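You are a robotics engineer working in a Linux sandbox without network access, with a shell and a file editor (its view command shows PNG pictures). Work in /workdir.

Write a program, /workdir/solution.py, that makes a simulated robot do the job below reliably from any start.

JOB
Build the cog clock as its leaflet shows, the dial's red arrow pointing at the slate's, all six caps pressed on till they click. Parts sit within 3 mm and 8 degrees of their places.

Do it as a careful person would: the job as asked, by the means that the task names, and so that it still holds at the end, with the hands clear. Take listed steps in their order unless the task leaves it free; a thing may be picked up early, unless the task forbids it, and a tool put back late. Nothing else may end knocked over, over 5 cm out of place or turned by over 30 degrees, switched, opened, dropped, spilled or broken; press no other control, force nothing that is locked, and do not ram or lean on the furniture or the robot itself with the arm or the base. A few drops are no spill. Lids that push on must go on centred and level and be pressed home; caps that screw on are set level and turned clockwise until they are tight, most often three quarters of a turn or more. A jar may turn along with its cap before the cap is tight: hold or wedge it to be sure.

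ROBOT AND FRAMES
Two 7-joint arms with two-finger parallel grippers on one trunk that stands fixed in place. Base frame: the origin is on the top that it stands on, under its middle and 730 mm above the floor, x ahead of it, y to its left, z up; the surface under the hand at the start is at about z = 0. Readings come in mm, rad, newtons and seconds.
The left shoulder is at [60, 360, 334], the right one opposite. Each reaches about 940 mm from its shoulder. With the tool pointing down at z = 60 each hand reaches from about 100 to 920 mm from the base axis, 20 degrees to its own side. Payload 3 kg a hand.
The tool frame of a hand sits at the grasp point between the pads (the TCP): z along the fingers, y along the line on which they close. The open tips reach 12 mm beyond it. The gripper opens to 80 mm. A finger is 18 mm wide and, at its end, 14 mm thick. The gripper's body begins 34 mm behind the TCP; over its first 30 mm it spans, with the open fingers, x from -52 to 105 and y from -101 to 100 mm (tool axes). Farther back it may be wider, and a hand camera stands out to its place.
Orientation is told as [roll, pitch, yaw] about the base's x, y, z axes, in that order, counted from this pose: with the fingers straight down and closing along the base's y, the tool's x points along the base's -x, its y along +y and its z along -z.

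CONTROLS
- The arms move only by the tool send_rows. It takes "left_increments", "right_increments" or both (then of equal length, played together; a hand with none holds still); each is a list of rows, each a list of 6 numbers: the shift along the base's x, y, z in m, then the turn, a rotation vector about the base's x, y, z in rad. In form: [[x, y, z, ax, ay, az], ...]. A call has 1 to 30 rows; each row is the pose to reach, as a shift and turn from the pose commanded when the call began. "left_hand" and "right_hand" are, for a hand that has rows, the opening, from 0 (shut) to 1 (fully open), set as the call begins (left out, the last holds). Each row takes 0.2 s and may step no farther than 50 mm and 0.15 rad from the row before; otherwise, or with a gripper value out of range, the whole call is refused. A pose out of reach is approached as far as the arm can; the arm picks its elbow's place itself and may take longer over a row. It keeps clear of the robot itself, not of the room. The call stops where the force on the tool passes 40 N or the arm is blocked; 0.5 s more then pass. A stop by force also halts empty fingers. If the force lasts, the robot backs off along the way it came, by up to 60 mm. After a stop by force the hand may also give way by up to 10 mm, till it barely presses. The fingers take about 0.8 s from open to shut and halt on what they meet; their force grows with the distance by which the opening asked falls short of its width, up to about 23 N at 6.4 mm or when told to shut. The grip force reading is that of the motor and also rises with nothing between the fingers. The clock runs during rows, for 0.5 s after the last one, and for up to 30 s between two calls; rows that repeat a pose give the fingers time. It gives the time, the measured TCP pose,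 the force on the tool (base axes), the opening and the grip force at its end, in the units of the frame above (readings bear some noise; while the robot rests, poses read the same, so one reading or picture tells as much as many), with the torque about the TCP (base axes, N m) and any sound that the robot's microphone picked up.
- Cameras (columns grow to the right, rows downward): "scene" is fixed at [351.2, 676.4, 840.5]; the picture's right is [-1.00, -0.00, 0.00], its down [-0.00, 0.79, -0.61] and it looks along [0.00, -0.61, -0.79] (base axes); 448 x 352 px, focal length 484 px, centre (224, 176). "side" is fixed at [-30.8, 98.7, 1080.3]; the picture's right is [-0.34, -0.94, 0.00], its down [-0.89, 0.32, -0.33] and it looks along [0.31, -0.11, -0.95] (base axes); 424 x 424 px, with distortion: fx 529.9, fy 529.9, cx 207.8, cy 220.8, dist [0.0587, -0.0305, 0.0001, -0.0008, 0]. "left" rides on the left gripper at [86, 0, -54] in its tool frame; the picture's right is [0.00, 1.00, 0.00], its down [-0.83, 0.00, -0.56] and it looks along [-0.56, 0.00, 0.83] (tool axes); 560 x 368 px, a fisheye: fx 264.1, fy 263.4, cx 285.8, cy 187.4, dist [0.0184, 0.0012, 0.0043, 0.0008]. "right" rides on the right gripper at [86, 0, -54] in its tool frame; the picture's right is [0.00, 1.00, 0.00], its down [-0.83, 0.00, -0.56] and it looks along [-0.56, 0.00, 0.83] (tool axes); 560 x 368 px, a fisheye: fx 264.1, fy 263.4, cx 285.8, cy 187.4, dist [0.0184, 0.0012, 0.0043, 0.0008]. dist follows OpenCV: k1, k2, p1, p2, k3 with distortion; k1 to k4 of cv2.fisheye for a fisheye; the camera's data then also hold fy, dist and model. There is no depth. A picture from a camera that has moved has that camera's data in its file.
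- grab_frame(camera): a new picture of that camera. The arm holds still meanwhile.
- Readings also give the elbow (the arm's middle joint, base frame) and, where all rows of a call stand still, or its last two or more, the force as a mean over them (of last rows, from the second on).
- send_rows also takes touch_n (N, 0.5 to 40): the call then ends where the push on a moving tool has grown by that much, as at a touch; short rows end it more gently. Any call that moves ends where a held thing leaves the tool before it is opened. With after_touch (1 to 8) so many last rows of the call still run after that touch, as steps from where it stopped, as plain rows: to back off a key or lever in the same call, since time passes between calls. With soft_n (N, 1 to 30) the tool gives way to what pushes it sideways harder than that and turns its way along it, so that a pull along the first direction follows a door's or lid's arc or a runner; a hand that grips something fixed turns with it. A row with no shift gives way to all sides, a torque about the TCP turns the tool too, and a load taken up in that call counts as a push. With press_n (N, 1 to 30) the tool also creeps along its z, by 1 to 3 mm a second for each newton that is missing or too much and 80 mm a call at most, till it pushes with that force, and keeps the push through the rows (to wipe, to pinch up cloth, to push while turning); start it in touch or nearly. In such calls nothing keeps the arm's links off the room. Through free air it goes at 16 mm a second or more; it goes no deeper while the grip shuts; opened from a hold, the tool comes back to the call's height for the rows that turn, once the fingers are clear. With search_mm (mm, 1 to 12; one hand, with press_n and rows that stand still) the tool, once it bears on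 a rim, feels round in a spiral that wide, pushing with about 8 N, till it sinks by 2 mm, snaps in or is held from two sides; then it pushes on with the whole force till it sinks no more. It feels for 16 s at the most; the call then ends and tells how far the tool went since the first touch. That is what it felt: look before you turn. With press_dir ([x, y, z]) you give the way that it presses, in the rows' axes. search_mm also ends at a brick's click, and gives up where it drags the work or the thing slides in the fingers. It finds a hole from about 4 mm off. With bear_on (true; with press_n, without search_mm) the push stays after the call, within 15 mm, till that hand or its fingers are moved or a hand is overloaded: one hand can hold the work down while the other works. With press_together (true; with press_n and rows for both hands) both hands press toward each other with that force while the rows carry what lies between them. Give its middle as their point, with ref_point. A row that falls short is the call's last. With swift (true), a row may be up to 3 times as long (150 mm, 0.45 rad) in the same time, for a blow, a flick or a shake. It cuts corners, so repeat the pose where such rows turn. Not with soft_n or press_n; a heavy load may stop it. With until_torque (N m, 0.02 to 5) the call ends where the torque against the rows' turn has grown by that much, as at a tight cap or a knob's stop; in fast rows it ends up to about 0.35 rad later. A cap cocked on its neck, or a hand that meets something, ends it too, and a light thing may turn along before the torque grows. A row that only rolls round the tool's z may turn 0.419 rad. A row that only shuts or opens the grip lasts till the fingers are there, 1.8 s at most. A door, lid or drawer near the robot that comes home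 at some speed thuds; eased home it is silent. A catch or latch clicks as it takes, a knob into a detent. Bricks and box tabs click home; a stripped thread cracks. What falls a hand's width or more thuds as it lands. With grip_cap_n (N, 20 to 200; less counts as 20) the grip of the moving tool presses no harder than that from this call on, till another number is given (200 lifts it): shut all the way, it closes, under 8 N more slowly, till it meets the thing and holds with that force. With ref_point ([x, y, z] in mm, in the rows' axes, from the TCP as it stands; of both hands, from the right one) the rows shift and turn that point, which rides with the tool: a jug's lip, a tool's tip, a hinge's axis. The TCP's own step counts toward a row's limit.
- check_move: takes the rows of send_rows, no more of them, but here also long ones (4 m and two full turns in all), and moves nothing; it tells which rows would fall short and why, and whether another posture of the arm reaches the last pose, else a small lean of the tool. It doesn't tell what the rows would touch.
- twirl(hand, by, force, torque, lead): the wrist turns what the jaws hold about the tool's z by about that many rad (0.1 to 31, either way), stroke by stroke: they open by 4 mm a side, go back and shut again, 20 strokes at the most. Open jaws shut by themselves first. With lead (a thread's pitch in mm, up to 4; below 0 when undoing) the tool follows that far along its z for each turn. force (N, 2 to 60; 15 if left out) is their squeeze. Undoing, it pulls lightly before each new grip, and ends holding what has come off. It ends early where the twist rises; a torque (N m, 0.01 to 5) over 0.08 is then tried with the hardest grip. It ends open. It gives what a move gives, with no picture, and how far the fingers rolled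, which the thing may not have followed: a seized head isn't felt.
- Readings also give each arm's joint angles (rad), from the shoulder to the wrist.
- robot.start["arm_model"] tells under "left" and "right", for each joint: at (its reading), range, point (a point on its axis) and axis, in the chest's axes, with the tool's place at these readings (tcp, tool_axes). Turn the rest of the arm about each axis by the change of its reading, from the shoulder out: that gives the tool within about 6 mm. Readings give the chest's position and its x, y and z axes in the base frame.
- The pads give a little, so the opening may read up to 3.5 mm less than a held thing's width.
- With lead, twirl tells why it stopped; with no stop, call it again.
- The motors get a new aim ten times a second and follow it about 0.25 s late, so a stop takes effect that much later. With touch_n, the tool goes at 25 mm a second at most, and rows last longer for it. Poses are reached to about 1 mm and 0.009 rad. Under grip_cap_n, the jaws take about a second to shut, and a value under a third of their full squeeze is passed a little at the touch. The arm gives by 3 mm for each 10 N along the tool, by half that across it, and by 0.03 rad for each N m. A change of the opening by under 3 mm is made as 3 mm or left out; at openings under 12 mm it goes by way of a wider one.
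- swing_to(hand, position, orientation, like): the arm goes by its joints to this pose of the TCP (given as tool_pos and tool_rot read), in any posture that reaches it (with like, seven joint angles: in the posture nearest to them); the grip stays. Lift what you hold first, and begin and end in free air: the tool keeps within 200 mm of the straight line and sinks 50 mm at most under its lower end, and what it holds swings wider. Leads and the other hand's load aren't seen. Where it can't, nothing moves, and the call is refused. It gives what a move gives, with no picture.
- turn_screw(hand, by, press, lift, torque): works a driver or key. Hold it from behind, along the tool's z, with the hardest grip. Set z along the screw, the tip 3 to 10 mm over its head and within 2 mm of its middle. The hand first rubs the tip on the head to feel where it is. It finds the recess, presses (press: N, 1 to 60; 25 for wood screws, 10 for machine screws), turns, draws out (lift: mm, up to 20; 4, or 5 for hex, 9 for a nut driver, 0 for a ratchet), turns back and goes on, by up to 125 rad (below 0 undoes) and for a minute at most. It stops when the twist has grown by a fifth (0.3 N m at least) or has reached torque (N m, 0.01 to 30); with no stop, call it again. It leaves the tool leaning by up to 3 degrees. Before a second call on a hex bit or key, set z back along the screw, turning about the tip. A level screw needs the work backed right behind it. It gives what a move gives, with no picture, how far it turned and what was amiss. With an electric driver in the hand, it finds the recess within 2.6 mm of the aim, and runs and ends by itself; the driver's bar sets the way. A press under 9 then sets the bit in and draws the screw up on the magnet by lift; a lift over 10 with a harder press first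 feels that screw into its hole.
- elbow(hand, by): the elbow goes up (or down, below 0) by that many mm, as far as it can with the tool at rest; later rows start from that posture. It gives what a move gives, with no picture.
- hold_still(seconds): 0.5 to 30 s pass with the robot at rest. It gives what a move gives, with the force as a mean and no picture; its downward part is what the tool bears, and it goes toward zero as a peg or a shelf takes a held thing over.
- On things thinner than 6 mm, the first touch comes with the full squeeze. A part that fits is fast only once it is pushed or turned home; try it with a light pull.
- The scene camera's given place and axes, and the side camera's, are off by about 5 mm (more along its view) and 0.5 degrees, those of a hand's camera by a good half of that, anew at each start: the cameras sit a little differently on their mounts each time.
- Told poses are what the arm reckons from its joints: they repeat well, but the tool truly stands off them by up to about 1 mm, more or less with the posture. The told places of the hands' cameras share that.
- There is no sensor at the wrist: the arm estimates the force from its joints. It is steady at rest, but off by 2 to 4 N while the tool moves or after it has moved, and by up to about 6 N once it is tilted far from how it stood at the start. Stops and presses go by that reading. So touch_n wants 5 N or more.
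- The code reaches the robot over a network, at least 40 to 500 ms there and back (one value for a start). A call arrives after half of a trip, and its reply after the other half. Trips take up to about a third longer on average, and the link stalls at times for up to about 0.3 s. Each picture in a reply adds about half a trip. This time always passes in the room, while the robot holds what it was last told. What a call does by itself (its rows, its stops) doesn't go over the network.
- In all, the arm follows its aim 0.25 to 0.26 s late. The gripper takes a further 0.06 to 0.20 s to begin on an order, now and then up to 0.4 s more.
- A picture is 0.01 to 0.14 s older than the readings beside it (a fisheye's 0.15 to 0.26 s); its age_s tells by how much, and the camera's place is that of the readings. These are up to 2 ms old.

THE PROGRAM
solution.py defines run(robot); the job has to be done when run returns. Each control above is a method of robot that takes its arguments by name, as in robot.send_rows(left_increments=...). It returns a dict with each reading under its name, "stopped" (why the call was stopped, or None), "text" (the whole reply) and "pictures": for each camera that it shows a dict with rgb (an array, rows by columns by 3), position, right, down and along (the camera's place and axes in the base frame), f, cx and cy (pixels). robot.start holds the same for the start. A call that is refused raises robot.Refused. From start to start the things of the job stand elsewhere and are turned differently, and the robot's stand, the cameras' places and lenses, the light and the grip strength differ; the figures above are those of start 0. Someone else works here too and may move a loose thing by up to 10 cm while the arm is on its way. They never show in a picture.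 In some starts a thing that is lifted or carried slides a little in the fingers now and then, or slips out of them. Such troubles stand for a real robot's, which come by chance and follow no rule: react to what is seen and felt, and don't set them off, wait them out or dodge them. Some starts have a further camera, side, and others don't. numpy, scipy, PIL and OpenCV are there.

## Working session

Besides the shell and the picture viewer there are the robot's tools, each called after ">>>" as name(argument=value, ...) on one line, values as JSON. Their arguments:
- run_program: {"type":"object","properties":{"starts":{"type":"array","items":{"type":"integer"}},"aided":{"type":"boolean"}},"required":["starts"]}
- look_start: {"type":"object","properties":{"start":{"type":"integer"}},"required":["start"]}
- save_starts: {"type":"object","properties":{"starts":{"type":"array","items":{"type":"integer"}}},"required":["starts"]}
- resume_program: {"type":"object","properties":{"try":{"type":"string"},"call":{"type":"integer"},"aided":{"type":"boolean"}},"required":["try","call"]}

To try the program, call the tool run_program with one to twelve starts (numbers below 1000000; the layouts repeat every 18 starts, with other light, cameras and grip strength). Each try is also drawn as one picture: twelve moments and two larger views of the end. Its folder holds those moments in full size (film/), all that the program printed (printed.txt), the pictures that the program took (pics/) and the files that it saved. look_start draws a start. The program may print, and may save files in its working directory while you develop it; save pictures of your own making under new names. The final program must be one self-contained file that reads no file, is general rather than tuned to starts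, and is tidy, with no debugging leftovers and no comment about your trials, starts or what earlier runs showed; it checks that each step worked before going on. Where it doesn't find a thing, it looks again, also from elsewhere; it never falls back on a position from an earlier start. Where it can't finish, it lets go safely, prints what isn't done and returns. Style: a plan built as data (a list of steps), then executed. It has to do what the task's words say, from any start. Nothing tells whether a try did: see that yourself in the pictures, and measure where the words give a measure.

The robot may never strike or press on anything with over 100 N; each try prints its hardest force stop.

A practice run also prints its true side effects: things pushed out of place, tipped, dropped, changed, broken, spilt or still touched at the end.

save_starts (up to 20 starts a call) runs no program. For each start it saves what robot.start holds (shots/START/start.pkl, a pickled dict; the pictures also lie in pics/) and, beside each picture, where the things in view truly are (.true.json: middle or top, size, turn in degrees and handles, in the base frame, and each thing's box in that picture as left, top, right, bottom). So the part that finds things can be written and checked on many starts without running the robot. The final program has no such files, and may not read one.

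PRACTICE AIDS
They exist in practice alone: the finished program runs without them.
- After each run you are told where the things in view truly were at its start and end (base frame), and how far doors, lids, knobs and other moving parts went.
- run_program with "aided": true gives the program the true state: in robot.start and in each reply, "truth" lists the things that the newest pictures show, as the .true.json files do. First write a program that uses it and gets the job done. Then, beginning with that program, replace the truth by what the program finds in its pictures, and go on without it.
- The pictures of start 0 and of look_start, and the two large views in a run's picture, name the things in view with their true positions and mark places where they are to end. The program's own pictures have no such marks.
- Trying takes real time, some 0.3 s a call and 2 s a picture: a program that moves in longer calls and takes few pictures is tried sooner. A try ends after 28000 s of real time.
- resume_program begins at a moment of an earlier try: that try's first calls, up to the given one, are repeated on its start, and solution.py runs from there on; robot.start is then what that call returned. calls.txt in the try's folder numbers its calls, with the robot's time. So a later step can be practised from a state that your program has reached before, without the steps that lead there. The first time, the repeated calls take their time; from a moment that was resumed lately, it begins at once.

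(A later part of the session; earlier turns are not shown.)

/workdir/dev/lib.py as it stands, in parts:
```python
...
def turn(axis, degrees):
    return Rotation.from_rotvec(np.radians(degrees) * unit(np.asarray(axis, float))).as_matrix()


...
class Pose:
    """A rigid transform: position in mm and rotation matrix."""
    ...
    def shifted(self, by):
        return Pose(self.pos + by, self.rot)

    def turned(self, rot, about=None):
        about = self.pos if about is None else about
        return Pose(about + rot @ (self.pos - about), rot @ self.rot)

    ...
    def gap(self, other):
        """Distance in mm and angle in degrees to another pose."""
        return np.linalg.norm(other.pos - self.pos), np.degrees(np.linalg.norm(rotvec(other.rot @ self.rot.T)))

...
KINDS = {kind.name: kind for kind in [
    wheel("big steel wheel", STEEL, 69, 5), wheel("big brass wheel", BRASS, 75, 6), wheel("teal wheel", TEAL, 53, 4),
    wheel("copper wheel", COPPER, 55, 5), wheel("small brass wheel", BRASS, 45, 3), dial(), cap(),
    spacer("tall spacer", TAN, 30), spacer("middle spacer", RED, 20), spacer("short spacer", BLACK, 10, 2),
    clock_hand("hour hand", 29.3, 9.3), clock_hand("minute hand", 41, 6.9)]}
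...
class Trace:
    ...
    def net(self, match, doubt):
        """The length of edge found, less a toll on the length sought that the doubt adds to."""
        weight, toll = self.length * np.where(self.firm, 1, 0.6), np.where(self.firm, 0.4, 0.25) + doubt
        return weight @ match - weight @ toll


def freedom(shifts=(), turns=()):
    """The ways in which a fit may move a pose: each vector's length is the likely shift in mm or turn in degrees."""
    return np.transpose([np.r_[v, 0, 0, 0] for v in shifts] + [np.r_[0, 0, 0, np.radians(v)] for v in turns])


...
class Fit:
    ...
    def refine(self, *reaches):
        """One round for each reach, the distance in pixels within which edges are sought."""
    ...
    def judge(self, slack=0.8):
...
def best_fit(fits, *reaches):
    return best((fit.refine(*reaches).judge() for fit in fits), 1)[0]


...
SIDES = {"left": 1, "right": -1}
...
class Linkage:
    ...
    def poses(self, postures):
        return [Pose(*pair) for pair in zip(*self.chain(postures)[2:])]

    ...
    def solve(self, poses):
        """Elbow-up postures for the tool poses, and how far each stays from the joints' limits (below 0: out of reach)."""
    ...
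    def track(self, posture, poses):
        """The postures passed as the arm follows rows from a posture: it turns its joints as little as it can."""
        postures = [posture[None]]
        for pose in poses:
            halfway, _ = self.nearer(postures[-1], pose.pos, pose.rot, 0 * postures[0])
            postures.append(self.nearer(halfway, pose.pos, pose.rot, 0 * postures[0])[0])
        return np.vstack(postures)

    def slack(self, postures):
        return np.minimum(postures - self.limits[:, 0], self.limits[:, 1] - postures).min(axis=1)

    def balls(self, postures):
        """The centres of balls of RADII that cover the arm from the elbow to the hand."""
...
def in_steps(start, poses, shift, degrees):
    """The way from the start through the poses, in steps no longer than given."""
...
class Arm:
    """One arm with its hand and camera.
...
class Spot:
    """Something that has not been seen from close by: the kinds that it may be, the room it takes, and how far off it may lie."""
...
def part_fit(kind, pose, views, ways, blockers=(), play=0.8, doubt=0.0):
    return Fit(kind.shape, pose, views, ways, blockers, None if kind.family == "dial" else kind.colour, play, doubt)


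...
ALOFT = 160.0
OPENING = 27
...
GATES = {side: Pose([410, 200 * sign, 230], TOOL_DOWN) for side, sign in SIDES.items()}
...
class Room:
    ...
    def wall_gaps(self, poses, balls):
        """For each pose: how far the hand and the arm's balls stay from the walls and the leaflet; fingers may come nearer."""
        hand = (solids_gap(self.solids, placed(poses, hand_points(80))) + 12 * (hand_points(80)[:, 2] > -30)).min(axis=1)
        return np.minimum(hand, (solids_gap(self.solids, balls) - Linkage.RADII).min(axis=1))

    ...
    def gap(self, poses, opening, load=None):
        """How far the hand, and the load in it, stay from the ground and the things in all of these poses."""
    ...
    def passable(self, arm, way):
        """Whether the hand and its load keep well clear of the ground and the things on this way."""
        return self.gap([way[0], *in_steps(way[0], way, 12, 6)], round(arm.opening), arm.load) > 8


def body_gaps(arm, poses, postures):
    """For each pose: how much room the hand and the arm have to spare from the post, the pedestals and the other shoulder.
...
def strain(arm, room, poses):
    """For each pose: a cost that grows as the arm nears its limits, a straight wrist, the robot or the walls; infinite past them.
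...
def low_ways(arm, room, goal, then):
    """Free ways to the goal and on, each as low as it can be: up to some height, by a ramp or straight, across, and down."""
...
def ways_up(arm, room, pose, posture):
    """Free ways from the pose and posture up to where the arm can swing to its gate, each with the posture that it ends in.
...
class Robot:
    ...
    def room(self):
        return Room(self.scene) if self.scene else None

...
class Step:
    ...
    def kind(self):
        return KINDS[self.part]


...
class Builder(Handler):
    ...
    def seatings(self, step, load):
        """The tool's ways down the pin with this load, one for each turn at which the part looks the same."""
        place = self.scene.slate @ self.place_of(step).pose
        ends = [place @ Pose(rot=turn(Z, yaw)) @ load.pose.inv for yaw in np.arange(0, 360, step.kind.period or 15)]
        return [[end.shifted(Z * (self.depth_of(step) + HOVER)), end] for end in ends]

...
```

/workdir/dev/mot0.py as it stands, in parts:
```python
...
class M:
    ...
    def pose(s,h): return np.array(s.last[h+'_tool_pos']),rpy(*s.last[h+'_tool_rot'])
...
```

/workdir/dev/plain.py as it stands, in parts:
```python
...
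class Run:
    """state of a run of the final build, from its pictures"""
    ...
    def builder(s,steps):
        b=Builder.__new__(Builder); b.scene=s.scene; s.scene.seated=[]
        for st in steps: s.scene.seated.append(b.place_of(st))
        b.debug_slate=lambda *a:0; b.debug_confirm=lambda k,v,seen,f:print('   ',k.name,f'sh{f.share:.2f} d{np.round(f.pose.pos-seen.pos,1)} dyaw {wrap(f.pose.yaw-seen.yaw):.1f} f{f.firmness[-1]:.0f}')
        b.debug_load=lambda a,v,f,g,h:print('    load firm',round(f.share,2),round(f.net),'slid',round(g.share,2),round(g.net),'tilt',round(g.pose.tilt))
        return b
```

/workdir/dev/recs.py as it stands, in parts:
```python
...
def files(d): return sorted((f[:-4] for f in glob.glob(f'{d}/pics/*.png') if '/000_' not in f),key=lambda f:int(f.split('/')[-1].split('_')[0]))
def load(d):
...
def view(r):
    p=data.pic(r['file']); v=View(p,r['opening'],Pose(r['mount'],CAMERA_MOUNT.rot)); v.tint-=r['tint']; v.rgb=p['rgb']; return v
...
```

```bash
cd /workdir && n=$(grep -n "40 N\|force" runs/067_start1536/log.txt | head -1 | cut -d: -f1); sed -n "$((n-8)),$((n+12))p" runs/067_start1536/log.txt | cut -c1-330; python - <<'E'
import pickle,sys,numpy as np
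sys.path.insert(0,'dev')
from recs import *
R=load('/workdir/runs/067_start1536')
print(R[0]['board'])
E
```

```text
  seated 801 2.4 
  slate sh0.79 d[0.3, 0.2, 0.6] yaw 0.2 tilt 0.3
  confirm 802 p104 sh0.87 d[0.0, 0.0, 0.7] dyaw 0.0 f283 cap tilt 0
  # 809 send_rows {'press_n': 18} [493.4, -99.9, 69.9] F [-6.0, 5.6, 16.9] w 0.0  ['heard: snap']
STEP 811 cap upper right t 1049 cpu 98
 examine 830 p106 [503.6, -503.0, 5.0] 10 -> None 1s
 examine 850 p108 [176.6, 157.4, 5.0] 10 -> ('cap', [179.8, 157.0, 6.0], 'tilt 0') 2s
  ELBOW left 250 [177.3, 156.8, 19.7] [0.9, 0.2, -0.1, 2.9, -2.1, 0.2, -0.1]
  # 859 send_rows {'left_hand': 0.0} [176.5, 157.3, 24.0] F [1.0, 0.9, -0.1] w 0.0 the force on the tool passed its limit at 80 N (the readings are from after the stop) 
  TROUBLE the fingers did not close squarely on the cap
 examine 869 p111 [179.8, 157.0, 6.0] 10 -> ('cap', [180.0, 153.7, 6.0], 'tilt 0') 2s
 take 879 cap 6 ('left', 14.3, 'hub', [0.3, 0.0, 14.0], 'tilt', 12, 'yaw', 180, 'j', [0.1, -0.1, 2.9]) p112 sh0.72 d[-0.2, -0.4] 1s
  load 884 p113 firm sh0.59 net22 d[-1.1, -0.0, -0.0] r[0.0, 0.0] tilt 0 | -8
  slate sh0.94 d[0.3, -0.3, 0.5] yaw 0.2 tilt 0.2
  entry 888 True nudge,brink (0, 0) [-0.8, -0.4] at [-0.7, -0.2] depth 4.2 left
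  bottom 889 1.3
  load 890 p114 firm sh0.43 net5 d[0.2, 0.0, 0.0] r[0.0, -0.0] tilt 0 | 0
  seated 892 1.3 
  slate sh0.92 d[0.2, 0.1, 0.4] yaw 0.2 tilt 0.2
  confirm 893 p115 sh0.83 d[0.1, -0.0, 1.4] dyaw 0.0 f55 cap tilt 0
  # 898 send_rows {'press_n': 10} [465.4, -65.0, 80.5] F [-4.1, 3.5, 10.0] w 0.0  ['heard: snap']
((array([ 356.11553304, -101.48654739,   12.        ]), array([[ 0.9999877 , -0.00496016,  0.        ],
       [ 0.00496016,  0.9999877 ,  0.        ],
       [ 0.        ,  0.        ,  1.        ]])), array([164.64498669, 370.52330082]))
```

```bash
cd /workdir && python - <<'E'
import sys
sys.path.insert(0,'dev')
from recs import *
F=files('/workdir/runs/067_start1536'); print(F[107],F[108],F[109])
E
sed -n '850,905p' runs/067_start1536/calls.txt | grep -v check_move | tr '\n' ';'; grep -n "force\|stop" runs/067_start1536/printed.txt | head
```

```text
/workdir/runs/067_start1536/pics/908_left /workdir/runs/067_start1536/pics/914_left /workdir/runs/067_start1536/pics/925_left
850 1091.5 s grab_frame;851 1094.6 s send_rows;853 1099.7 s send_rows;854 1100.9 s send_rows;855 1101.0 s grab_frame;857 1102.1 s send_rows;858 1104.4 s send_rows;859 1105.8 s send_rows;860 1107.4 s send_rows;861 1108.4 s send_rows;862 1109.3 s send_rows;864 1114.1 s send_rows;865 1115.9 s send_rows;866 1115.9 s grab_frame;868 1118.1 s send_rows;869 1118.3 s grab_frame;870 1121.4 s send_rows;872 1126.1 s send_rows;873 1127.3 s send_rows;874 1127.4 s grab_frame;876 1128.5 s send_rows;877 1130.8 s send_rows;878 1132.2 s send_rows;879 1133.6 s send_rows;881 1134.8 s send_rows;882 1139.0 s send_rows;883 1140.6 s send_rows;884 1140.7 s grab_frame;885 1141.8 s send_rows;886 1142.8 s send_rows;887 1143.7 s send_rows;888 1147.1 s send_rows;889 1149.5 s send_rows;890 1149.5 s grab_frame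;891 1151.5 s send_rows;892 1152.8 s send_rows;893 1152.9 s grab_frame;895 1154.8 s send_rows;896 1156.4 s send_rows;897 1158.3 s send_rows;898 1160.9 s send_rows;899 1162.3 s send_rows;900 1163.8 s send_rows;902 1165.3 s send_rows;903 1169.0 s swing_to;905 1170.9 s swing_to;
```

```bash
cd /workdir && cat > solution.py <<'E'
def show(tag, r):
    print(tag, r["left_tool_pos"], r["left_contact_force"], r["left_gripper_width"], r["left_joint angles"], r.get("stopped"))
def run(robot):
    show("start", robot.start)
    r = robot.send_rows(left_increments=[[0] * 6] * 3, left_hand=0.0); show("close", r); print(r["text"][:700])
E
```

```text
(no output)
```

>>> resume_program(try="067_start1536", call=858)

```text
start 1536: the program ran to its end; ended at 1106 s after 1 calls; force stops 1, the hardest at 80 N; side effects: clock cap4 is still touched; picture: runs/069_start1536/film.png
truly, at the start (base frame, mm): slate plaque middle [412.0, -117.0, 52.0], turned 1.0 degrees; big brass wheel middle [532.0, 219.0, 15.0], turned 61.0 degrees; copper wheel middle [370.0, 199.0, 18.0], turned 90.0 degrees; short spacer middle [208.0, 203.0, 17.0], turned 22.0 degrees; big steel wheel middle [522.0, -458.0, 18.0], turned -172.0 degrees; teal wheel middle [435.0, -327.0, 18.0], turned 56.0 degrees; short spacer middle [245.0, 206.0, 17.0], turned -75.0 degrees; small brass wheel middle [378.0, 127.0, 18.0], turned -129.0 degrees; middle spacer middle [159.0, 203.0, 10.0], turned -124.0 degrees; tall spacer middle [297.0, 216.0, 27.0], turned -49.0 degrees; clock dial middle [332.0, -411.0, 18.0], turned 82.0 degrees; hour hand middle [189.0, -242.0, 17.0], turned 147.0 degrees; minute hand middle [213.0, -149.0, 17.0], turned 66.0 degrees; pearl cap middle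 [147.0, 121.0, 6.0], turned 64.0 degrees; pearl cap middle [58.0, -203.0, 6.0], turned -124.0 degrees; pearl cap middle [181.0, 85.0, 6.0], turned -101.0 degrees
truly, at the end (base frame, mm): slate plaque middle [414.0, -118.0, 52.0], turned 1.0 degrees; big brass wheel middle [350.0, -89.0, 30.0], turned 0.0 degrees; copper wheel middle [338.0, -142.0, 40.0], turned 73.0 degrees; short spacer middle [492.0, -100.0, 29.0], turned 10.0 degrees; big steel wheel middle [477.0, -151.0, 30.0], turned -143.0 degrees; teal wheel middle [492.0, -100.0, 40.0], turned 180.0 degrees; short spacer middle [338.0, -143.0, 29.0], turned -166.0 degrees; small brass wheel middle [464.0, -65.0, 50.0], turned 1.0 degrees; middle spacer middle [463.0, -65.0, 34.0], turned -104.0 degrees; tall spacer middle [414.0, -118.0, 39.0], turned -49.0 degrees; clock dial middle [332.0, -411.0, 18.0], turned 82.0 degrees; hour hand middle [190.0, -242.0, 17.0], turned 147.0 degrees; minute hand middle [213.0, -149.0, 17.0], turned 66.0 degrees; pearl cap middle [338.0, -142.0, 52.0], turned 63.0 degrees; pearl cap middle [350.0, -88.0, 42.0], turned -100.0 degrees; pearl cap middle [181.0, 85.0, 6.0], turned -101.0 degrees
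start [177.4, 156.7, 19.7] [0.2, 1.6, -2.0] 27.5 [0.941, 0.241, -0.058, 2.866, -2.143, 0.176, -0.096] None
close [175.6, 157.2, 24.9] [0.0, 0.3, -1.6] 0.0 [0.953, 0.213, -0.073, 2.885, -2.098, 0.169, -0.138] stopped in row 1 (left hand): the force on the tool passed its limit at 80 N (the readings are from after the stop); the commanded pose is now the measured one
time: 1105.5
left_tool_pos: [175.6, 157.2, 24.9]
left_tool_rot: [0.002, 0.208, -3.115]
left_contact_force: [0.0, 0.3, -1.6]
left_mean force: [-0.25, 1.14, 3.11]
left_torque: [0.02, -0.13, 0.08]
left_gripper_width: 0.0
left_grasp_force: 28.2
left_joint angles: [0.953, 0.213, -0.073, 2.885, -2.098, 0.169, -0.138]
left_elbow: [150.1, 243.2, 625.2]
right_tool_pos: [339.7, -389.9, 430.3]
right_tool_rot: [0.002, 0.0, 0.0]
right_contact_force: [0.7, -0.2, 2.3]
right_mean force: [0.79, 0.13, 1.44]
right_torque: [0.05, 0.08, 0.03]
right_gripper_width: 79.8
right_grasp_force: 0.0
right_joint angles: [-0.099, -0.902, -0.005, 2.576, -0.003, 1.47, -0.101]
right_elbow: [-135.9, -341.0, 595.0]
left joints
```

```bash
cd /workdir && cat > solution.py <<'E'
def show(tag, r):
    print(tag, r["left_tool_pos"], r["left_contact_force"], r["left_gripper_width"], r["left_joint angles"], r.get("stopped"))
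def run(robot):
    show("start", robot.start)
    r = robot.send_rows(left_increments=[[0, 0, -0.0015, 0, 0, 0]] * 3); show("down", r)
    r = robot.send_rows(left_increments=[[0] * 6] * 3, left_hand=0.0); show("close", r)
    r = robot.send_rows(left_increments=[[0, 0, 0.02, 0, 0, 0]] * 3); show("up", r)
    robot.grab_frame(camera="left")
E
```

```text
(no output)
```

>>> resume_program(try="067_start1536", call=858)

```text
start 1536: the program ran to its end; ended at 1108 s after 4 calls; force stops 0; side effects: clock cap4 is still touched; picture: runs/070_start1536/film.png
truly, at the start (base frame, mm): slate plaque middle [412.0, -117.0, 52.0], turned 1.0 degrees; big brass wheel middle [532.0, 219.0, 15.0], turned 61.0 degrees; copper wheel middle [370.0, 199.0, 18.0], turned 90.0 degrees; short spacer middle [208.0, 203.0, 17.0], turned 22.0 degrees; big steel wheel middle [522.0, -458.0, 18.0], turned -172.0 degrees; teal wheel middle [435.0, -327.0, 18.0], turned 56.0 degrees; short spacer middle [245.0, 206.0, 17.0], turned -75.0 degrees; small brass wheel middle [378.0, 127.0, 18.0], turned -129.0 degrees; middle spacer middle [159.0, 203.0, 10.0], turned -124.0 degrees; tall spacer middle [297.0, 216.0, 27.0], turned -49.0 degrees; clock dial middle [332.0, -411.0, 18.0], turned 82.0 degrees; hour hand middle [189.0, -242.0, 17.0], turned 147.0 degrees; minute hand middle [213.0, -149.0, 17.0], turned 66.0 degrees; pearl cap middle [147.0, 121.0, 6.0], turned 64.0 degrees; pearl cap middle [58.0, -203.0, 6.0], turned -124.0 degrees; pearl cap middle [181.0, 85.0, 6.0], turned -101.0 degrees
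truly, at the end (base frame, mm): slate plaque middle [414.0, -118.0, 52.0], turned 1.0 degrees; big brass wheel middle [350.0, -89.0, 30.0], turned 0.0 degrees; copper wheel middle [338.0, -142.0, 40.0], turned 73.0 degrees; big steel wheel middle [477.0, -151.0, 30.0], turned -143.0 degrees; teal wheel middle [492.0, -100.0, 40.0], turned 180.0 degrees; small brass wheel middle [464.0, -65.0, 50.0], turned 1.0 degrees; tall spacer middle [414.0, -118.0, 39.0], turned -49.0 degrees; clock dial middle [332.0, -411.0, 18.0], turned 82.0 degrees; hour hand middle [190.0, -242.0, 17.0], turned 147.0 degrees; minute hand middle [213.0, -149.0, 17.0], turned 66.0 degrees; pearl cap middle [338.0, -142.0, 52.0], turned 63.0 degrees; pearl cap middle [350.0, -88.0, 42.0], turned -100.0 degrees; pearl cap middle [181.0, 85.0, 6.0], turned -101.0 degrees; pearl cap middle [476.0, -151.0, 42.0], turned 145.0 degrees; pearl cap middle [178.0, 157.0, 26.0], turned 166.0 degrees; pearl cap middle [492.0, -100.0, 52.0], turned 89.0 degrees
start [177.4, 156.7, 19.7] [0.2, 1.6, -2.0] 27.5 [0.941, 0.241, -0.058, 2.866, -2.143, 0.176, -0.096] None
down [177.2, 156.9, 18.9] [0.0, 0.9, -2.3] 27.5 [0.939, 0.246, -0.054, 2.864, -2.15, 0.178, -0.087] None
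close [177.2, 156.9, 18.8] [-0.5, 1.1, -2.8] 14.7 [0.939, 0.244, -0.056, 2.864, -2.143, 0.178, -0.087] None
up [176.6, 156.8, 39.0] [2.1, 1.2, -2.1] 14.7 [0.97, 0.138, -0.119, 2.93, -1.974, 0.155, -0.291] None
```

```bash
cd /workdir && python - <<'E'
import re,glob,collections
D=collections.defaultdict(list)
for f in sorted(glob.glob('runs/067_*/log.txt')):
    L=open(f).read().split('\n'); kind=None; last=None
    for i,l in enumerate(L):
        if l.startswith('STEP'): kind=re.match(r'STEP \d+ (.*?) (lower right|upper left|centre|upper right|left|right) t',l).group(1)
        m=re.match(r'\s+load \d+ p\d+ firm sh([\d.]+) net(-?\d+).*tilt (\d+)(?:/([\d.]+))?',l)
        if m:
            if L[i-1].startswith('  bottom'): D[kind].append((float(m.group(1)),int(m.group(2)),last,m.group(4),f[14:18],'S' if 'SLID' in l else ''))
            else: last=float(m.group(1))
for k,v in D.items():
    v.sort(); print(k,len(v),' '.join(f'{a}/{b}({c},t{d},{e}{s})' for a,b,c,d,e,s in v[:7]))
E
grep -n -A14 "STEP .* minute hand" runs/067_start1428/log.txt | cut -c1-260
```

```text
big steel wheel 8 0.38/11(0.57,t0,1536) 0.53/111(0.61,t0,1352) 0.55/108(0.53,t0,1503) 0.55/150(0.58,t0,1428) 0.59/175(0.67,t0,1485) 0.6/188(0.6,t0,1371) 0.61/196(0.62,t0,1466)
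big brass wheel 8 0.51/147(0.6,t0,1538) 0.53/127(0.46,t0,1352) 0.54/146(0.58,t0,1428) 0.54/163(0.61,t0,1466) 0.59/201(0.63,t0,1536) 0.6/178(0.65,t0,1503) 0.63/213(0.67,t0,1485)
tall spacer 8 0.49/37(0.7,t1,1371) 0.59/48(0.71,t1,1485) 0.61/42(0.76,t1,1503) 0.61/58(0.76,t1,1428) 0.64/68(0.72,t1,1536) 0.66/51(0.78,t0,1466) 0.66/56(0.81,t0,1538)
middle spacer 8 0.53/37(0.74,t2,1536) 0.54/25(0.74,t0,1538) 0.55/29(0.81,t1,1503) 0.55/30(0.79,t0,1466) 0.6/42(0.82,t0,1485) 0.61/33(0.81,t0,1352) 0.62/49(0.76,t0,1428)
short spacer 18 0.17/-22(0.42,t0,1538) 0.22/-20(0.56,t0,1503) 0.23/-19(0.49,t1,1466) 0.27/-6(0.47,t0,1536) 0.31/1(0.61,t0,1485) 0.33/-4(0.56,t0,1428) 0.34/-3(0.53,t0,1466)
teal wheel 8 0.51/62(0.59,t0,1536) 0.58/86(0.68,t0,1538) 0.62/102(0.64,t1,1428) 0.63/103(0.67,t0,1466) 0.66/80(0.71,t0,1352) 0.66/106(0.68,t1,1503) 0.68/119(0.71,t1,1371)
copper wheel 9 0.11/-99(0.47,t27,1466S) 0.29/-24(0.36,t0,1503) 0.32/-13(0.4,t0,1466) 0.33/-9(0.4,t0,1485) 0.34/-3(0.43,t0,1428) 0.34/5(0.41,t0,1536) 0.37/4(0.44,t0,1352)
small brass wheel 10 0.21/-46(0.65,t27,1371S) 0.34/-13(0.42,t0,1352S) 0.38/1(0.54,t10,1538S) 0.43/30(0.58,t4,1538) 0.45/26(0.55,t2,1371) 0.48/27(0.61,t0,1485) 0.5/24(0.65,t1,1466)
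cap 46 0.38/-1(0.57,t0,1371) 0.38/0(0.63,tNone,1371) 0.39/1(0.61,tNone,1352) 0.4/2(0.78,tNone,1352S) 0.41/4(0.58,tNone,1538) 0.42/5(0.6,t0,1538) 0.43/5(0.45,t0,1536)
dial 8 0.66/264(0.7,t0,1352) 0.69/374(0.64,t0,1428) 0.7/339(0.74,t0,1536) 0.71/324(0.77,t0,1538) 0.73/398(0.84,t0,1503) 0.74/354(0.77,t0,1466) 0.76/414(0.79,t1,1485)
hour hand 8 0.14/-42(0.37,t0,1485) 0.17/-36(0.31,t0,1503) 0.23/-25(0.48,t0,1352) 0.32/-11(0.39,t2,1371) 0.34/-14(0.43,t0,1466) 0.34/-6(0.5,t4,1538) 0.35/2(0.3,t0,1428S)
minute hand 10 0.07/-99(0.34,t58,1428S) 0.16/-53(0.35,t26,1503S) 0.18/-30(0.26,t0,1371) 0.26/-5(0.5,t4,1503) 0.27/-31(0.4,t0,1466S) 0.28/-17(0.35,t0,1466) 0.32/-5(0.39,t2,1536)
237:STEP 1099 minute hand centre t 1408 cpu 114
238- take 1112 minute hand 88 ('left', 14.0, 'hub', [-0.2, 0.0, 10.4], 'tilt', 0, 'yaw', -25, 'j', [0.5, 0.0, 2.2]) p151 sh0.64 d[0.5, 0.7] 1s
239-  load 1117 p152 firm sh0.34 net11 d[-0.5, -0.0, 0.0] r[0.0, -0.2] e[0.6, -0.5, -1.1] tilt 0/0 ey -0.3 | -18
240-  slate sh0.87 d[-0.3, 0.5, -0.2] yaw 0.6 tilt 0.2
241-  entry 1122 True nudge,brink (0, 0) [-0.3, 0.7] at [0.8, 1.2] depth 5.0 left
242-  bottom 1125 -0.4
243-  load 1126 p153 firm sh0.07 net-99 d[-1.2, -0.4, -0.1] r[-0.0, 1.2] e[2.1, 5.7, 13.2] tilt 43/58 ey 8.8 | SLID sh0.09 net-53 d[1.2, 0.0, -1.3] r[43.0, -0.4]
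244-  seated 1128 -0.4 
245-  slate sh0.87 d[-0.1, -0.3, -0.1] yaw 0.6 tilt 0.2
246-  confirm 1129 p154 sh0.29 d[0.0, -0.5, 0.3] dyaw -19.4 f127 minute hand e[3.6, 0.9, 1.8] tilt 0/56 ey -12.8
247-  slate sh0.86 d[-0.1, -1.6, 1.9] yaw 0.3 tilt 0.1
248-  confirm 1141 p155 sh0.22 d[0.0, 0.1, 0.3] dyaw 0.3 f38 minute hand e[1.6, 5.1, 3.7] tilt 0/56 ey 6.6
249-  slate sh0.87 d[0.1, 1.6, -0.1] yaw 0.6 tilt 0.2
250-  confirm 1141 p155 sh0.69 d[0.0, -0.1, -0.2] dyaw -3.2 f60 dial e[1.2, 1.0, -0.3] tilt 0/0 ey 1.4
251-  slate sh0.87 d[-0.0, 0.0, -0.1] yaw 0.6 tilt 0.2
```

```bash
cd /workdir && sed -n '252,330p' runs/067_start1428/log.txt | grep -v "  slate\|check" | cut -c1-230 | head -50; cat > dev/t_bot.py <<'E'
from recs import *
from multiprocessing import Pool
def one(r):
    v=view(r); kind,tool=r['load'].kind,v.tool
    pose,(x,y,z)=tool@r['load'].pose,tool.rot.T
    spin=[3*pose.axis] if kind.period else []
    firm=part_fit(kind,pose,[v],freedom([2*x,.5*y,.4*z],[.5*y,*spin]),play=0); firm.refine(5,4,3,2,2).judge()
    out=[]
    for most in (42,70):
        G=[pose.turned(turn(y,d),tool.pos+8*z).shifted(-s*Z) for d in range(-most,most+1,14) for s in (0,3)]
        s=best_fit([part_fit(kind,g,[v],freedom([3*x,.5*y,3*z],[10*y,*spin]),play=0,doubt=.06) for g in G],6,5,4,3,2,2)
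        out.append((round(s.share,2),round(s.net-firm.net),round(s.pose.tilt)))
    T=[t for t in r['truth'] if kind.name in t['name']]; t=min(T,key=lambda t:np.linalg.norm(pose.pos-t['centre']),default=None)
    return kind.name,r['dir'][-4:],r['pic'],t and t['tilt'],round(firm.share,2),round(firm.net),out
if __name__=='__main__':
    R=[r for d in sorted(glob.glob('/workdir/runs/067_*')) for r in load(d) if r['what']=='bottom' and r['load'].kind.family!='dial']
    with Pool(8) as p: O=p.map(one,R)
    for o in sorted(O,key=lambda o:-o[-1][1][1])[:22]: print(o)
E
cd dev && time python t_bot.py
```

```text
  confirm 1141 p155 sh0.70 d[-0.1, -0.2, -0.4] dyaw -2.8 f66 hour hand e[1.1, 1.1, -1.1] tilt 0/0 ey 0.3
  TROUBLE the minute hand does not sit right
  pre-grasp p156 sh0.20 d[4.6, 1.0]
  TROUBLE the minute hand does not show where it was
 examine 1160 p158 [416.2, -118.6, 79.8] 10 -> None 2s
 stock 1230 3 slate [416.6, -118.1, 24.0] 0.4
 examine 1248 p173 [529.2, -207.3, 5.0] 10 -> None 3s
 stock 1316 5 slate [416.7, -118.0, 24.0] 0.4
 examine 1329 p188 [179.3, 85.7, 5.0] 10 -> ('cap', [182.6, 85.8, 6.0], 'e[1.7, 0.8, 0.0] tilt 0/0 ey 0.0') 4s
 examine 1348 p190 [130.2, -344.6, 5.0] 10 -> ('cap', [125.2, -349.7, 8.2], 'tilt 88') 3s
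 examine 1362 p192 [529.2, -207.3, 5.0] 10 -> None 3s
 examine 1376 p194 [512.6, -461.9, 17.0] 10 -> None 3s
 examine 1390 p196 [196.5, -459.2, 17.0] 10 -> None 3s
 examine 1404 p198 [333.1, -174.6, 28.5] 34 -> None 8s
 examine 1414 p200 [389.1, -174.2, 28.5] 34 -> None 9s
 examine 1424 p202 [445.1, -173.8, 28.5] 34 -> None 9s
 examine 1438 p204 [332.7, -118.6, 41.5] 34 -> None 12s
 examine 1452 p206 [388.7, -118.2, 61.5] 34 -> None 4s
 examine 1466 p208 [501.1, -173.4, 31.5] 34 -> None 7s
 examine 1476 p210 [444.7, -117.8, 61.5] 34 -> None 6s
 examine 1490 p212 [332.3, -62.6, 31.5] 34 -> None 7s
 examine 1500 p214 [388.3, -62.2, 28.5] 34 -> None 9s
 examine 1514 p216 [500.7, -117.4, 41.5] 34 -> None 14s
 examine 1524 p218 [444.3, -61.8, 51.5] 34 -> None 13s
 examine 1534 p220 [500.3, -61.4, 28.5] 34 -> None 9s
FAILED no minute hand is to be found
END 1540 p220 t 1988 cpu 263
('copper wheel', '1466', 74, 27, np.float64(0.11), -99, [(np.float64(0.4), 105, 29), (np.float64(0.4), 105, 29)])
('small brass wheel', '1371', 72, 27, np.float64(0.21), -46, [(np.float64(0.6), 98, 30), (np.float64(0.6), 98, 30)])
('small brass wheel', '1538', 86, 10, np.float64(0.38), 1, [(np.float64(0.67), 66, 10), (np.float64(0.67), 66, 10)])
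('minute hand', '1428', 153, 58, np.float64(0.07), -99, [(np.float64(0.09), 46, 43), (np.float64(0.09), 46, 43)])
('cap', '1352', 75, 0, np.float64(0.4), 2, [(np.float64(0.65), 20, 0), (np.float64(0.65), 20, 0)])
('cap', '1428', 92, 0, np.float64(0.47), 10, [(np.float64(0.71), 19, 3), (np.float64(0.71), 19, 3)])
('hour hand', '1536', 126, 0, np.float64(0.41), 6, [(np.float64(0.44), 18, 9), (np.float64(0.44), 18, 9)])
('small brass wheel', '1352', 69, 0, np.float64(0.34), -13, [(np.float64(0.41), 15, 2), (np.float64(0.41), 15, 2)])
('minute hand', '1503', 187, 26, np.float64(0.16), -53, [(np.float64(0.24), 15, 23), (np.float64(0.24), 15, 23)])
('hour hand', '1428', 149, 0, np.float64(0.35), 2, [(np.float64(0.39), 14, 6), (np.float64(0.39), 14, 6)])
('short spacer', '1466', 57, 8, np.float64(0.51), 17, [(np.float64(0.62), 14, 10), (np.float64(0.62), 14, 10)])
('minute hand', '1466', 143, 0, np.float64(0.27), -31, [(np.float64(0.32), 14, 17), (np.float64(0.32), 14, 17)])
('cap', '1503', 97, 0, np.float64(0.57), 21, [(np.float64(0.77), 14, 3), (np.float64(0.77), 14, 3)])
('short spacer', '1352', 41, 0, np.float64(0.45), 13, [(np.float64(0.52), 12, 5), (np.float64(0.52), 12, 5)])
('cap', '1466', 117, 1, np.float64(0.63), 26, [(np.float64(0.78), 12, 10), (np.float64(0.78), 12, 10)])
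('minute hand', '1485', 215, 0, np.float64(0.34), -1, [(np.float64(0.43), 11, 18), (np.float64(0.43), 11, 18)])
('middle spacer', '1503', 37, 1, np.float64(0.55), 29, [(np.float64(0.58), 11, 3), (np.float64(0.58), 11, 3)])
('cap', '1371', 83, 0, np.float64(0.6), 24, [(np.float64(0.75), 9, 5), (np.float64(0.75), 9, 5)])
('hour hand', '1371', 118, 2, np.float64(0.32), -11, [(np.float64(0.39), 9, 26), (np.float64(0.39), 9, 26)])
('tall spacer', '1371', 31, 1, np.float64(0.49), 37, [(np.float64(0.6), 8, 1), (np.float64(0.6), 8, 1)])
('cap', '1371', 102, 0, np.float64(0.63), 27, [(np.float64(0.76), 8, 1), (np.float64(0.76), 8, 1)])
('middle spacer', '1466', 32, 0, np.float64(0.55), 30, [(np.float64(0.57), 7, 2), (np.float64(0.57), 7, 2)])
real	0m28.337s
user	0m53.058s
sys	0m0.885s
```

```bash
cd /workdir && sed -n '398,404p' runs/067_start1485/log.txt | cut -c1-500; cat > dev/t_dump.py <<'E'
from plain import *
R=Run('067_start1485'); r=[r for r in load(R.d) if r['what']=='dump'][0]; sc=R.scene
b=R.builder([]); sc.slate=r['slate']; sc.seated=r['seated']
sc.loose=[Spot([KINDS[k] for k in ks],m,h,w) for ks,m,h,w in r['loose']]
st=pickle.load(open('/workdir/shots/9/start.pkl','rb'))
class Rb: start=st
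b.arms=[Arm(Rb,s) for s in SIDES]; arm=b.arms[0]; b.busy=arm
arm.posture=r['posture']; arm.aim=arm.pose=Pose(*r['aim']); arm.load=r['load']; arm.opening=r['opening']; room=b.room()
print(sc.table_low,sc.table_high,arm.aim.pos,arm.posture.round(2),arm.linkage.solve([arm.aim])[0].round(2))
for way in b.seatings(r['step'],arm.load):
    print(way[-1].pos.round(),strain(arm,room,way),room.gap(way,OPENING),arm.linkage.solve(way)[0].round(2))
    print('low',len(list(low_ways(arm,room,way[0],way[1:]))))
    print('up goal',len(list(ways_up(arm,room,way[0],arm.linkage.solve([way[0]])[0][0]))),'up here',len(list(ways_up(arm,room,arm.aim,arm.posture))))
print('walls',room.wall_gaps([arm.aim],arm.linkage.balls(arm.posture[None])),'gap',room.gap([arm.aim],14,arm.load))
E
cd dev && python t_dump.py
```

```text
 take 1781 hour hand 88 ('left', 13.4, 'hub', [-0.1, 0.0, 11.1], 'tilt', 12, 'yaw', 55, 'j', [1.1, 1.2, 2.6]) p195 sh0.68 d[0.2, -0.4] 1s
  DUMP 1781 [-1.9, 1.1, 1.2, 2.6, -1.3, 1.0, 1.4] [405.8, 472.6, 40.4] [([78.8, 444.2, 5.0], np.float64(0.5501300465359583)), ([106.3, 417.7, 5.0], np.float64(0.33399719963298086)), ([153.6, -299.0, 17.0], np.float64(0.9991477444238948)), ([169.7, -89.2, 17.0], np.float64(0.9047541354425327))]
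  TROUBLE the hour hand can't be brought to its pin as it is held
  # 1785 send_rows {'touch_n': 7} [405.7, 510.2, 26.1] F [-0.5, 0.4, 0.1] w 0.0 the held thing left the tool 
  TROUBLE the hour hand slipped out of the fingers
  ELBOW left 313 [405.8, 510.2, 160.0] [-2.1, 1.0, 1.6, 2.6, -1.0, 1.3, 0.9]
 stock 1836 7 slate [318.3, 3.1, 24.0] -90.1
[-424. -592.] [377. 590.] [405.79169055 472.62012241  40.36858718] [-1.88  1.05  1.22  2.58 -1.3   0.98  1.42] [[-0.33  0.25  0.02  2.69  0.31  0.39  0.34]]
[317.   4.  81.] [15. 15.] 6.471194081609265 [[ 0.91  0.1  -0.01  2.7  -0.44  0.15 -2.39]
 [ 0.98  0.22 -0.12  2.67 -0.6   0.06 -2.25]]
low 0
up goal 13 up here 0
walls [162.94144006] gap 24.899859958798366
```

```bash
cd /workdir && cat >> dev/t_dump.py <<'E'
pose=arm.aim; climb=ALOFT-pose.pos[2]
tops=[pose.shifted(s*(GATES['left'].pos-pose.pos)*(X+Y)+climb*Z) for s in (0,.2,.4,.6,.8)]; print(strain(arm,room,tops))
for t in tops:
    st_,co=(pose.shifted(h*Z) for h in (15,45)); way=[st_,*in_steps(st_,[co,t],40,10)]; Q=arm.linkage.track(arm.posture,way); P=arm.linkage.poses(Q)
    print(Q[-1].round(1),'slack',arm.linkage.slack(Q).min().round(2),'body',body_gaps(arm,P,Q).min().round(),'walls',room.wall_gaps(P,arm.linkage.balls(Q)).min().round(),room.passable(arm,way))
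E
cd dev && python t_dump.py | tail -6; cd ..; grep -h "^ take" runs/067_*/log.txt | grep -o "'j', \[[^]]*\]" | awk -F'[][,]' '{s=$4<0?-$4:$4; if(s>0.6) print $3,$4,$5}' | tr '\n' ';'; grep -h "^ take" runs/067_*/log.txt | grep -c "'j'"; sed -n '378,397p' runs/067_start1485/log.txt | cut -c1-200
```

```text
[0.         0.72140707 3.8714823  4.13067814 1.4794869 ]
[-2.1  1.   1.6  2.6 -1.   1.2  1.3] slack 0.4 body 184.0 walls 163.0 True
[-2.   1.   1.7  2.7 -1.   1.1  1.5] slack 0.35 body 179.0 walls 120.0 True
[-1.9  1.   1.7  2.7 -1.   1.1  1.6] slack 0.32 body 164.0 walls 91.0 True
[-1.8  1.   1.7  2.7 -1.   1.   1.7] slack 0.32 body 161.0 walls 70.0 True
[-1.6  1.   1.6  2.7 -1.   1.   1.9] slack 0.21 body 158.0 walls 64.0 True
1.1  1.1  2.6;1.0  1.2  2.5;1.1  1.2  2.6;0.5  1.0  2.9;185
 take 1702 hour hand 20 ('left', 13.4, 'hub', [5.7, -0.0, 13.1], 'tilt', 15, 'yaw', 65, 'j', [0.2, 0.0, 2.8]) p186 sh0.62 d[0.1, 0.3] 2s
 aside 1707 [484.3, 469.6, 4.5] tilt 180
 examine 1718 p188 [484.3, 469.6, 4.5] 30 -> ('hour hand', [483.8, 469.3, 4.5], 'e[0.2, 1.6, -0.5] tilt 180/180 ey 150.4') 2s
 take 1718 hour hand 0 None  0s
  # 1722 swing off [-2.1, 0.9, 1.6, 2.8, -1.6, 0.7, 0.9] [-0.9, -0.0, 0.5, 2.9, -1.0, -0.2, 0.7]
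  ELBOW left 293 [456.6, 415.5, 160.6] [-2.1, 0.9, 1.6, 2.8, -1.6, 0.7, 0.9]
 take 1732 hour hand 112 ('left', 13.4, 'hub', [-0.3, 0.0, 13.0], 'tilt', 22, 'yaw', 0, 'j', [1.1, 1.1, 2.6]) p189 sh0.44 d[-0.9, -0.2] 3s
  ELBOW left 260 [488.9, 478.0, 42.0] [-1.5, 1.2, 1.1, 2.0, -0.5, 1.3, 1.0]
 aside 1737 [483.6, 469.7, 8.4] tilt 106
  ELBOW left 322 [481.8, 459.8, 70.8] [-1.7, 1.1, 1.3, 2.5, -1.4, 1.0, -1.1]
 examine 1746 p191 [483.6, 469.7, 8.4] 30 -> ('hour hand', [498.8, 466.0, 7.5], 'e[0.5, 1.2, 0.4] tilt 90/90 ey 83.7') 7s
 take 1746 hour hand 0 None  0s
  ELBOW left 286 [493.0, 456.2, 51.1] [-1.6, 1.0, 1.2, 2.5, -1.6, 1.0, 1.4]
  pre-grasp p192 sh0.29 d[-1.1, -0.5]
  ELBOW left 319 [495.0, 457.9, 16.8] [-1.5, 1.0, 1.1, 2.4, -1.8, 1.0, 2.0]
 take 1757 hour hand 6 ('left', 13.7, 'hub', [-8.0, 0.0, 11.3], 'tilt', 12, 'yaw', 63, 'j', [1.0, 1.2, 2.5]) p192 sh0.29 d[-1.1, -0.5] 3s
  ELBOW left 288 [494.8, 457.7, 49.9] [-1.6, 1.0, 1.2, 2.5, -1.7, 1.0, 2.0]
  ELBOW left 346 [405.9, 473.0, 50.4] [-1.8, 1.3, 1.2, 2.2, -0.7, 1.4, 1.1]
 aside 1764 [403.6, 469.2, 7.3] tilt 26
 examine 1771 p194 [403.6, 469.2, 7.3] 12 -> ('hour hand', [404.3, 471.4, 4.5], 'e[1.1, 2.0, -0.5] tilt 0/0 ey -0.5') 2s
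```

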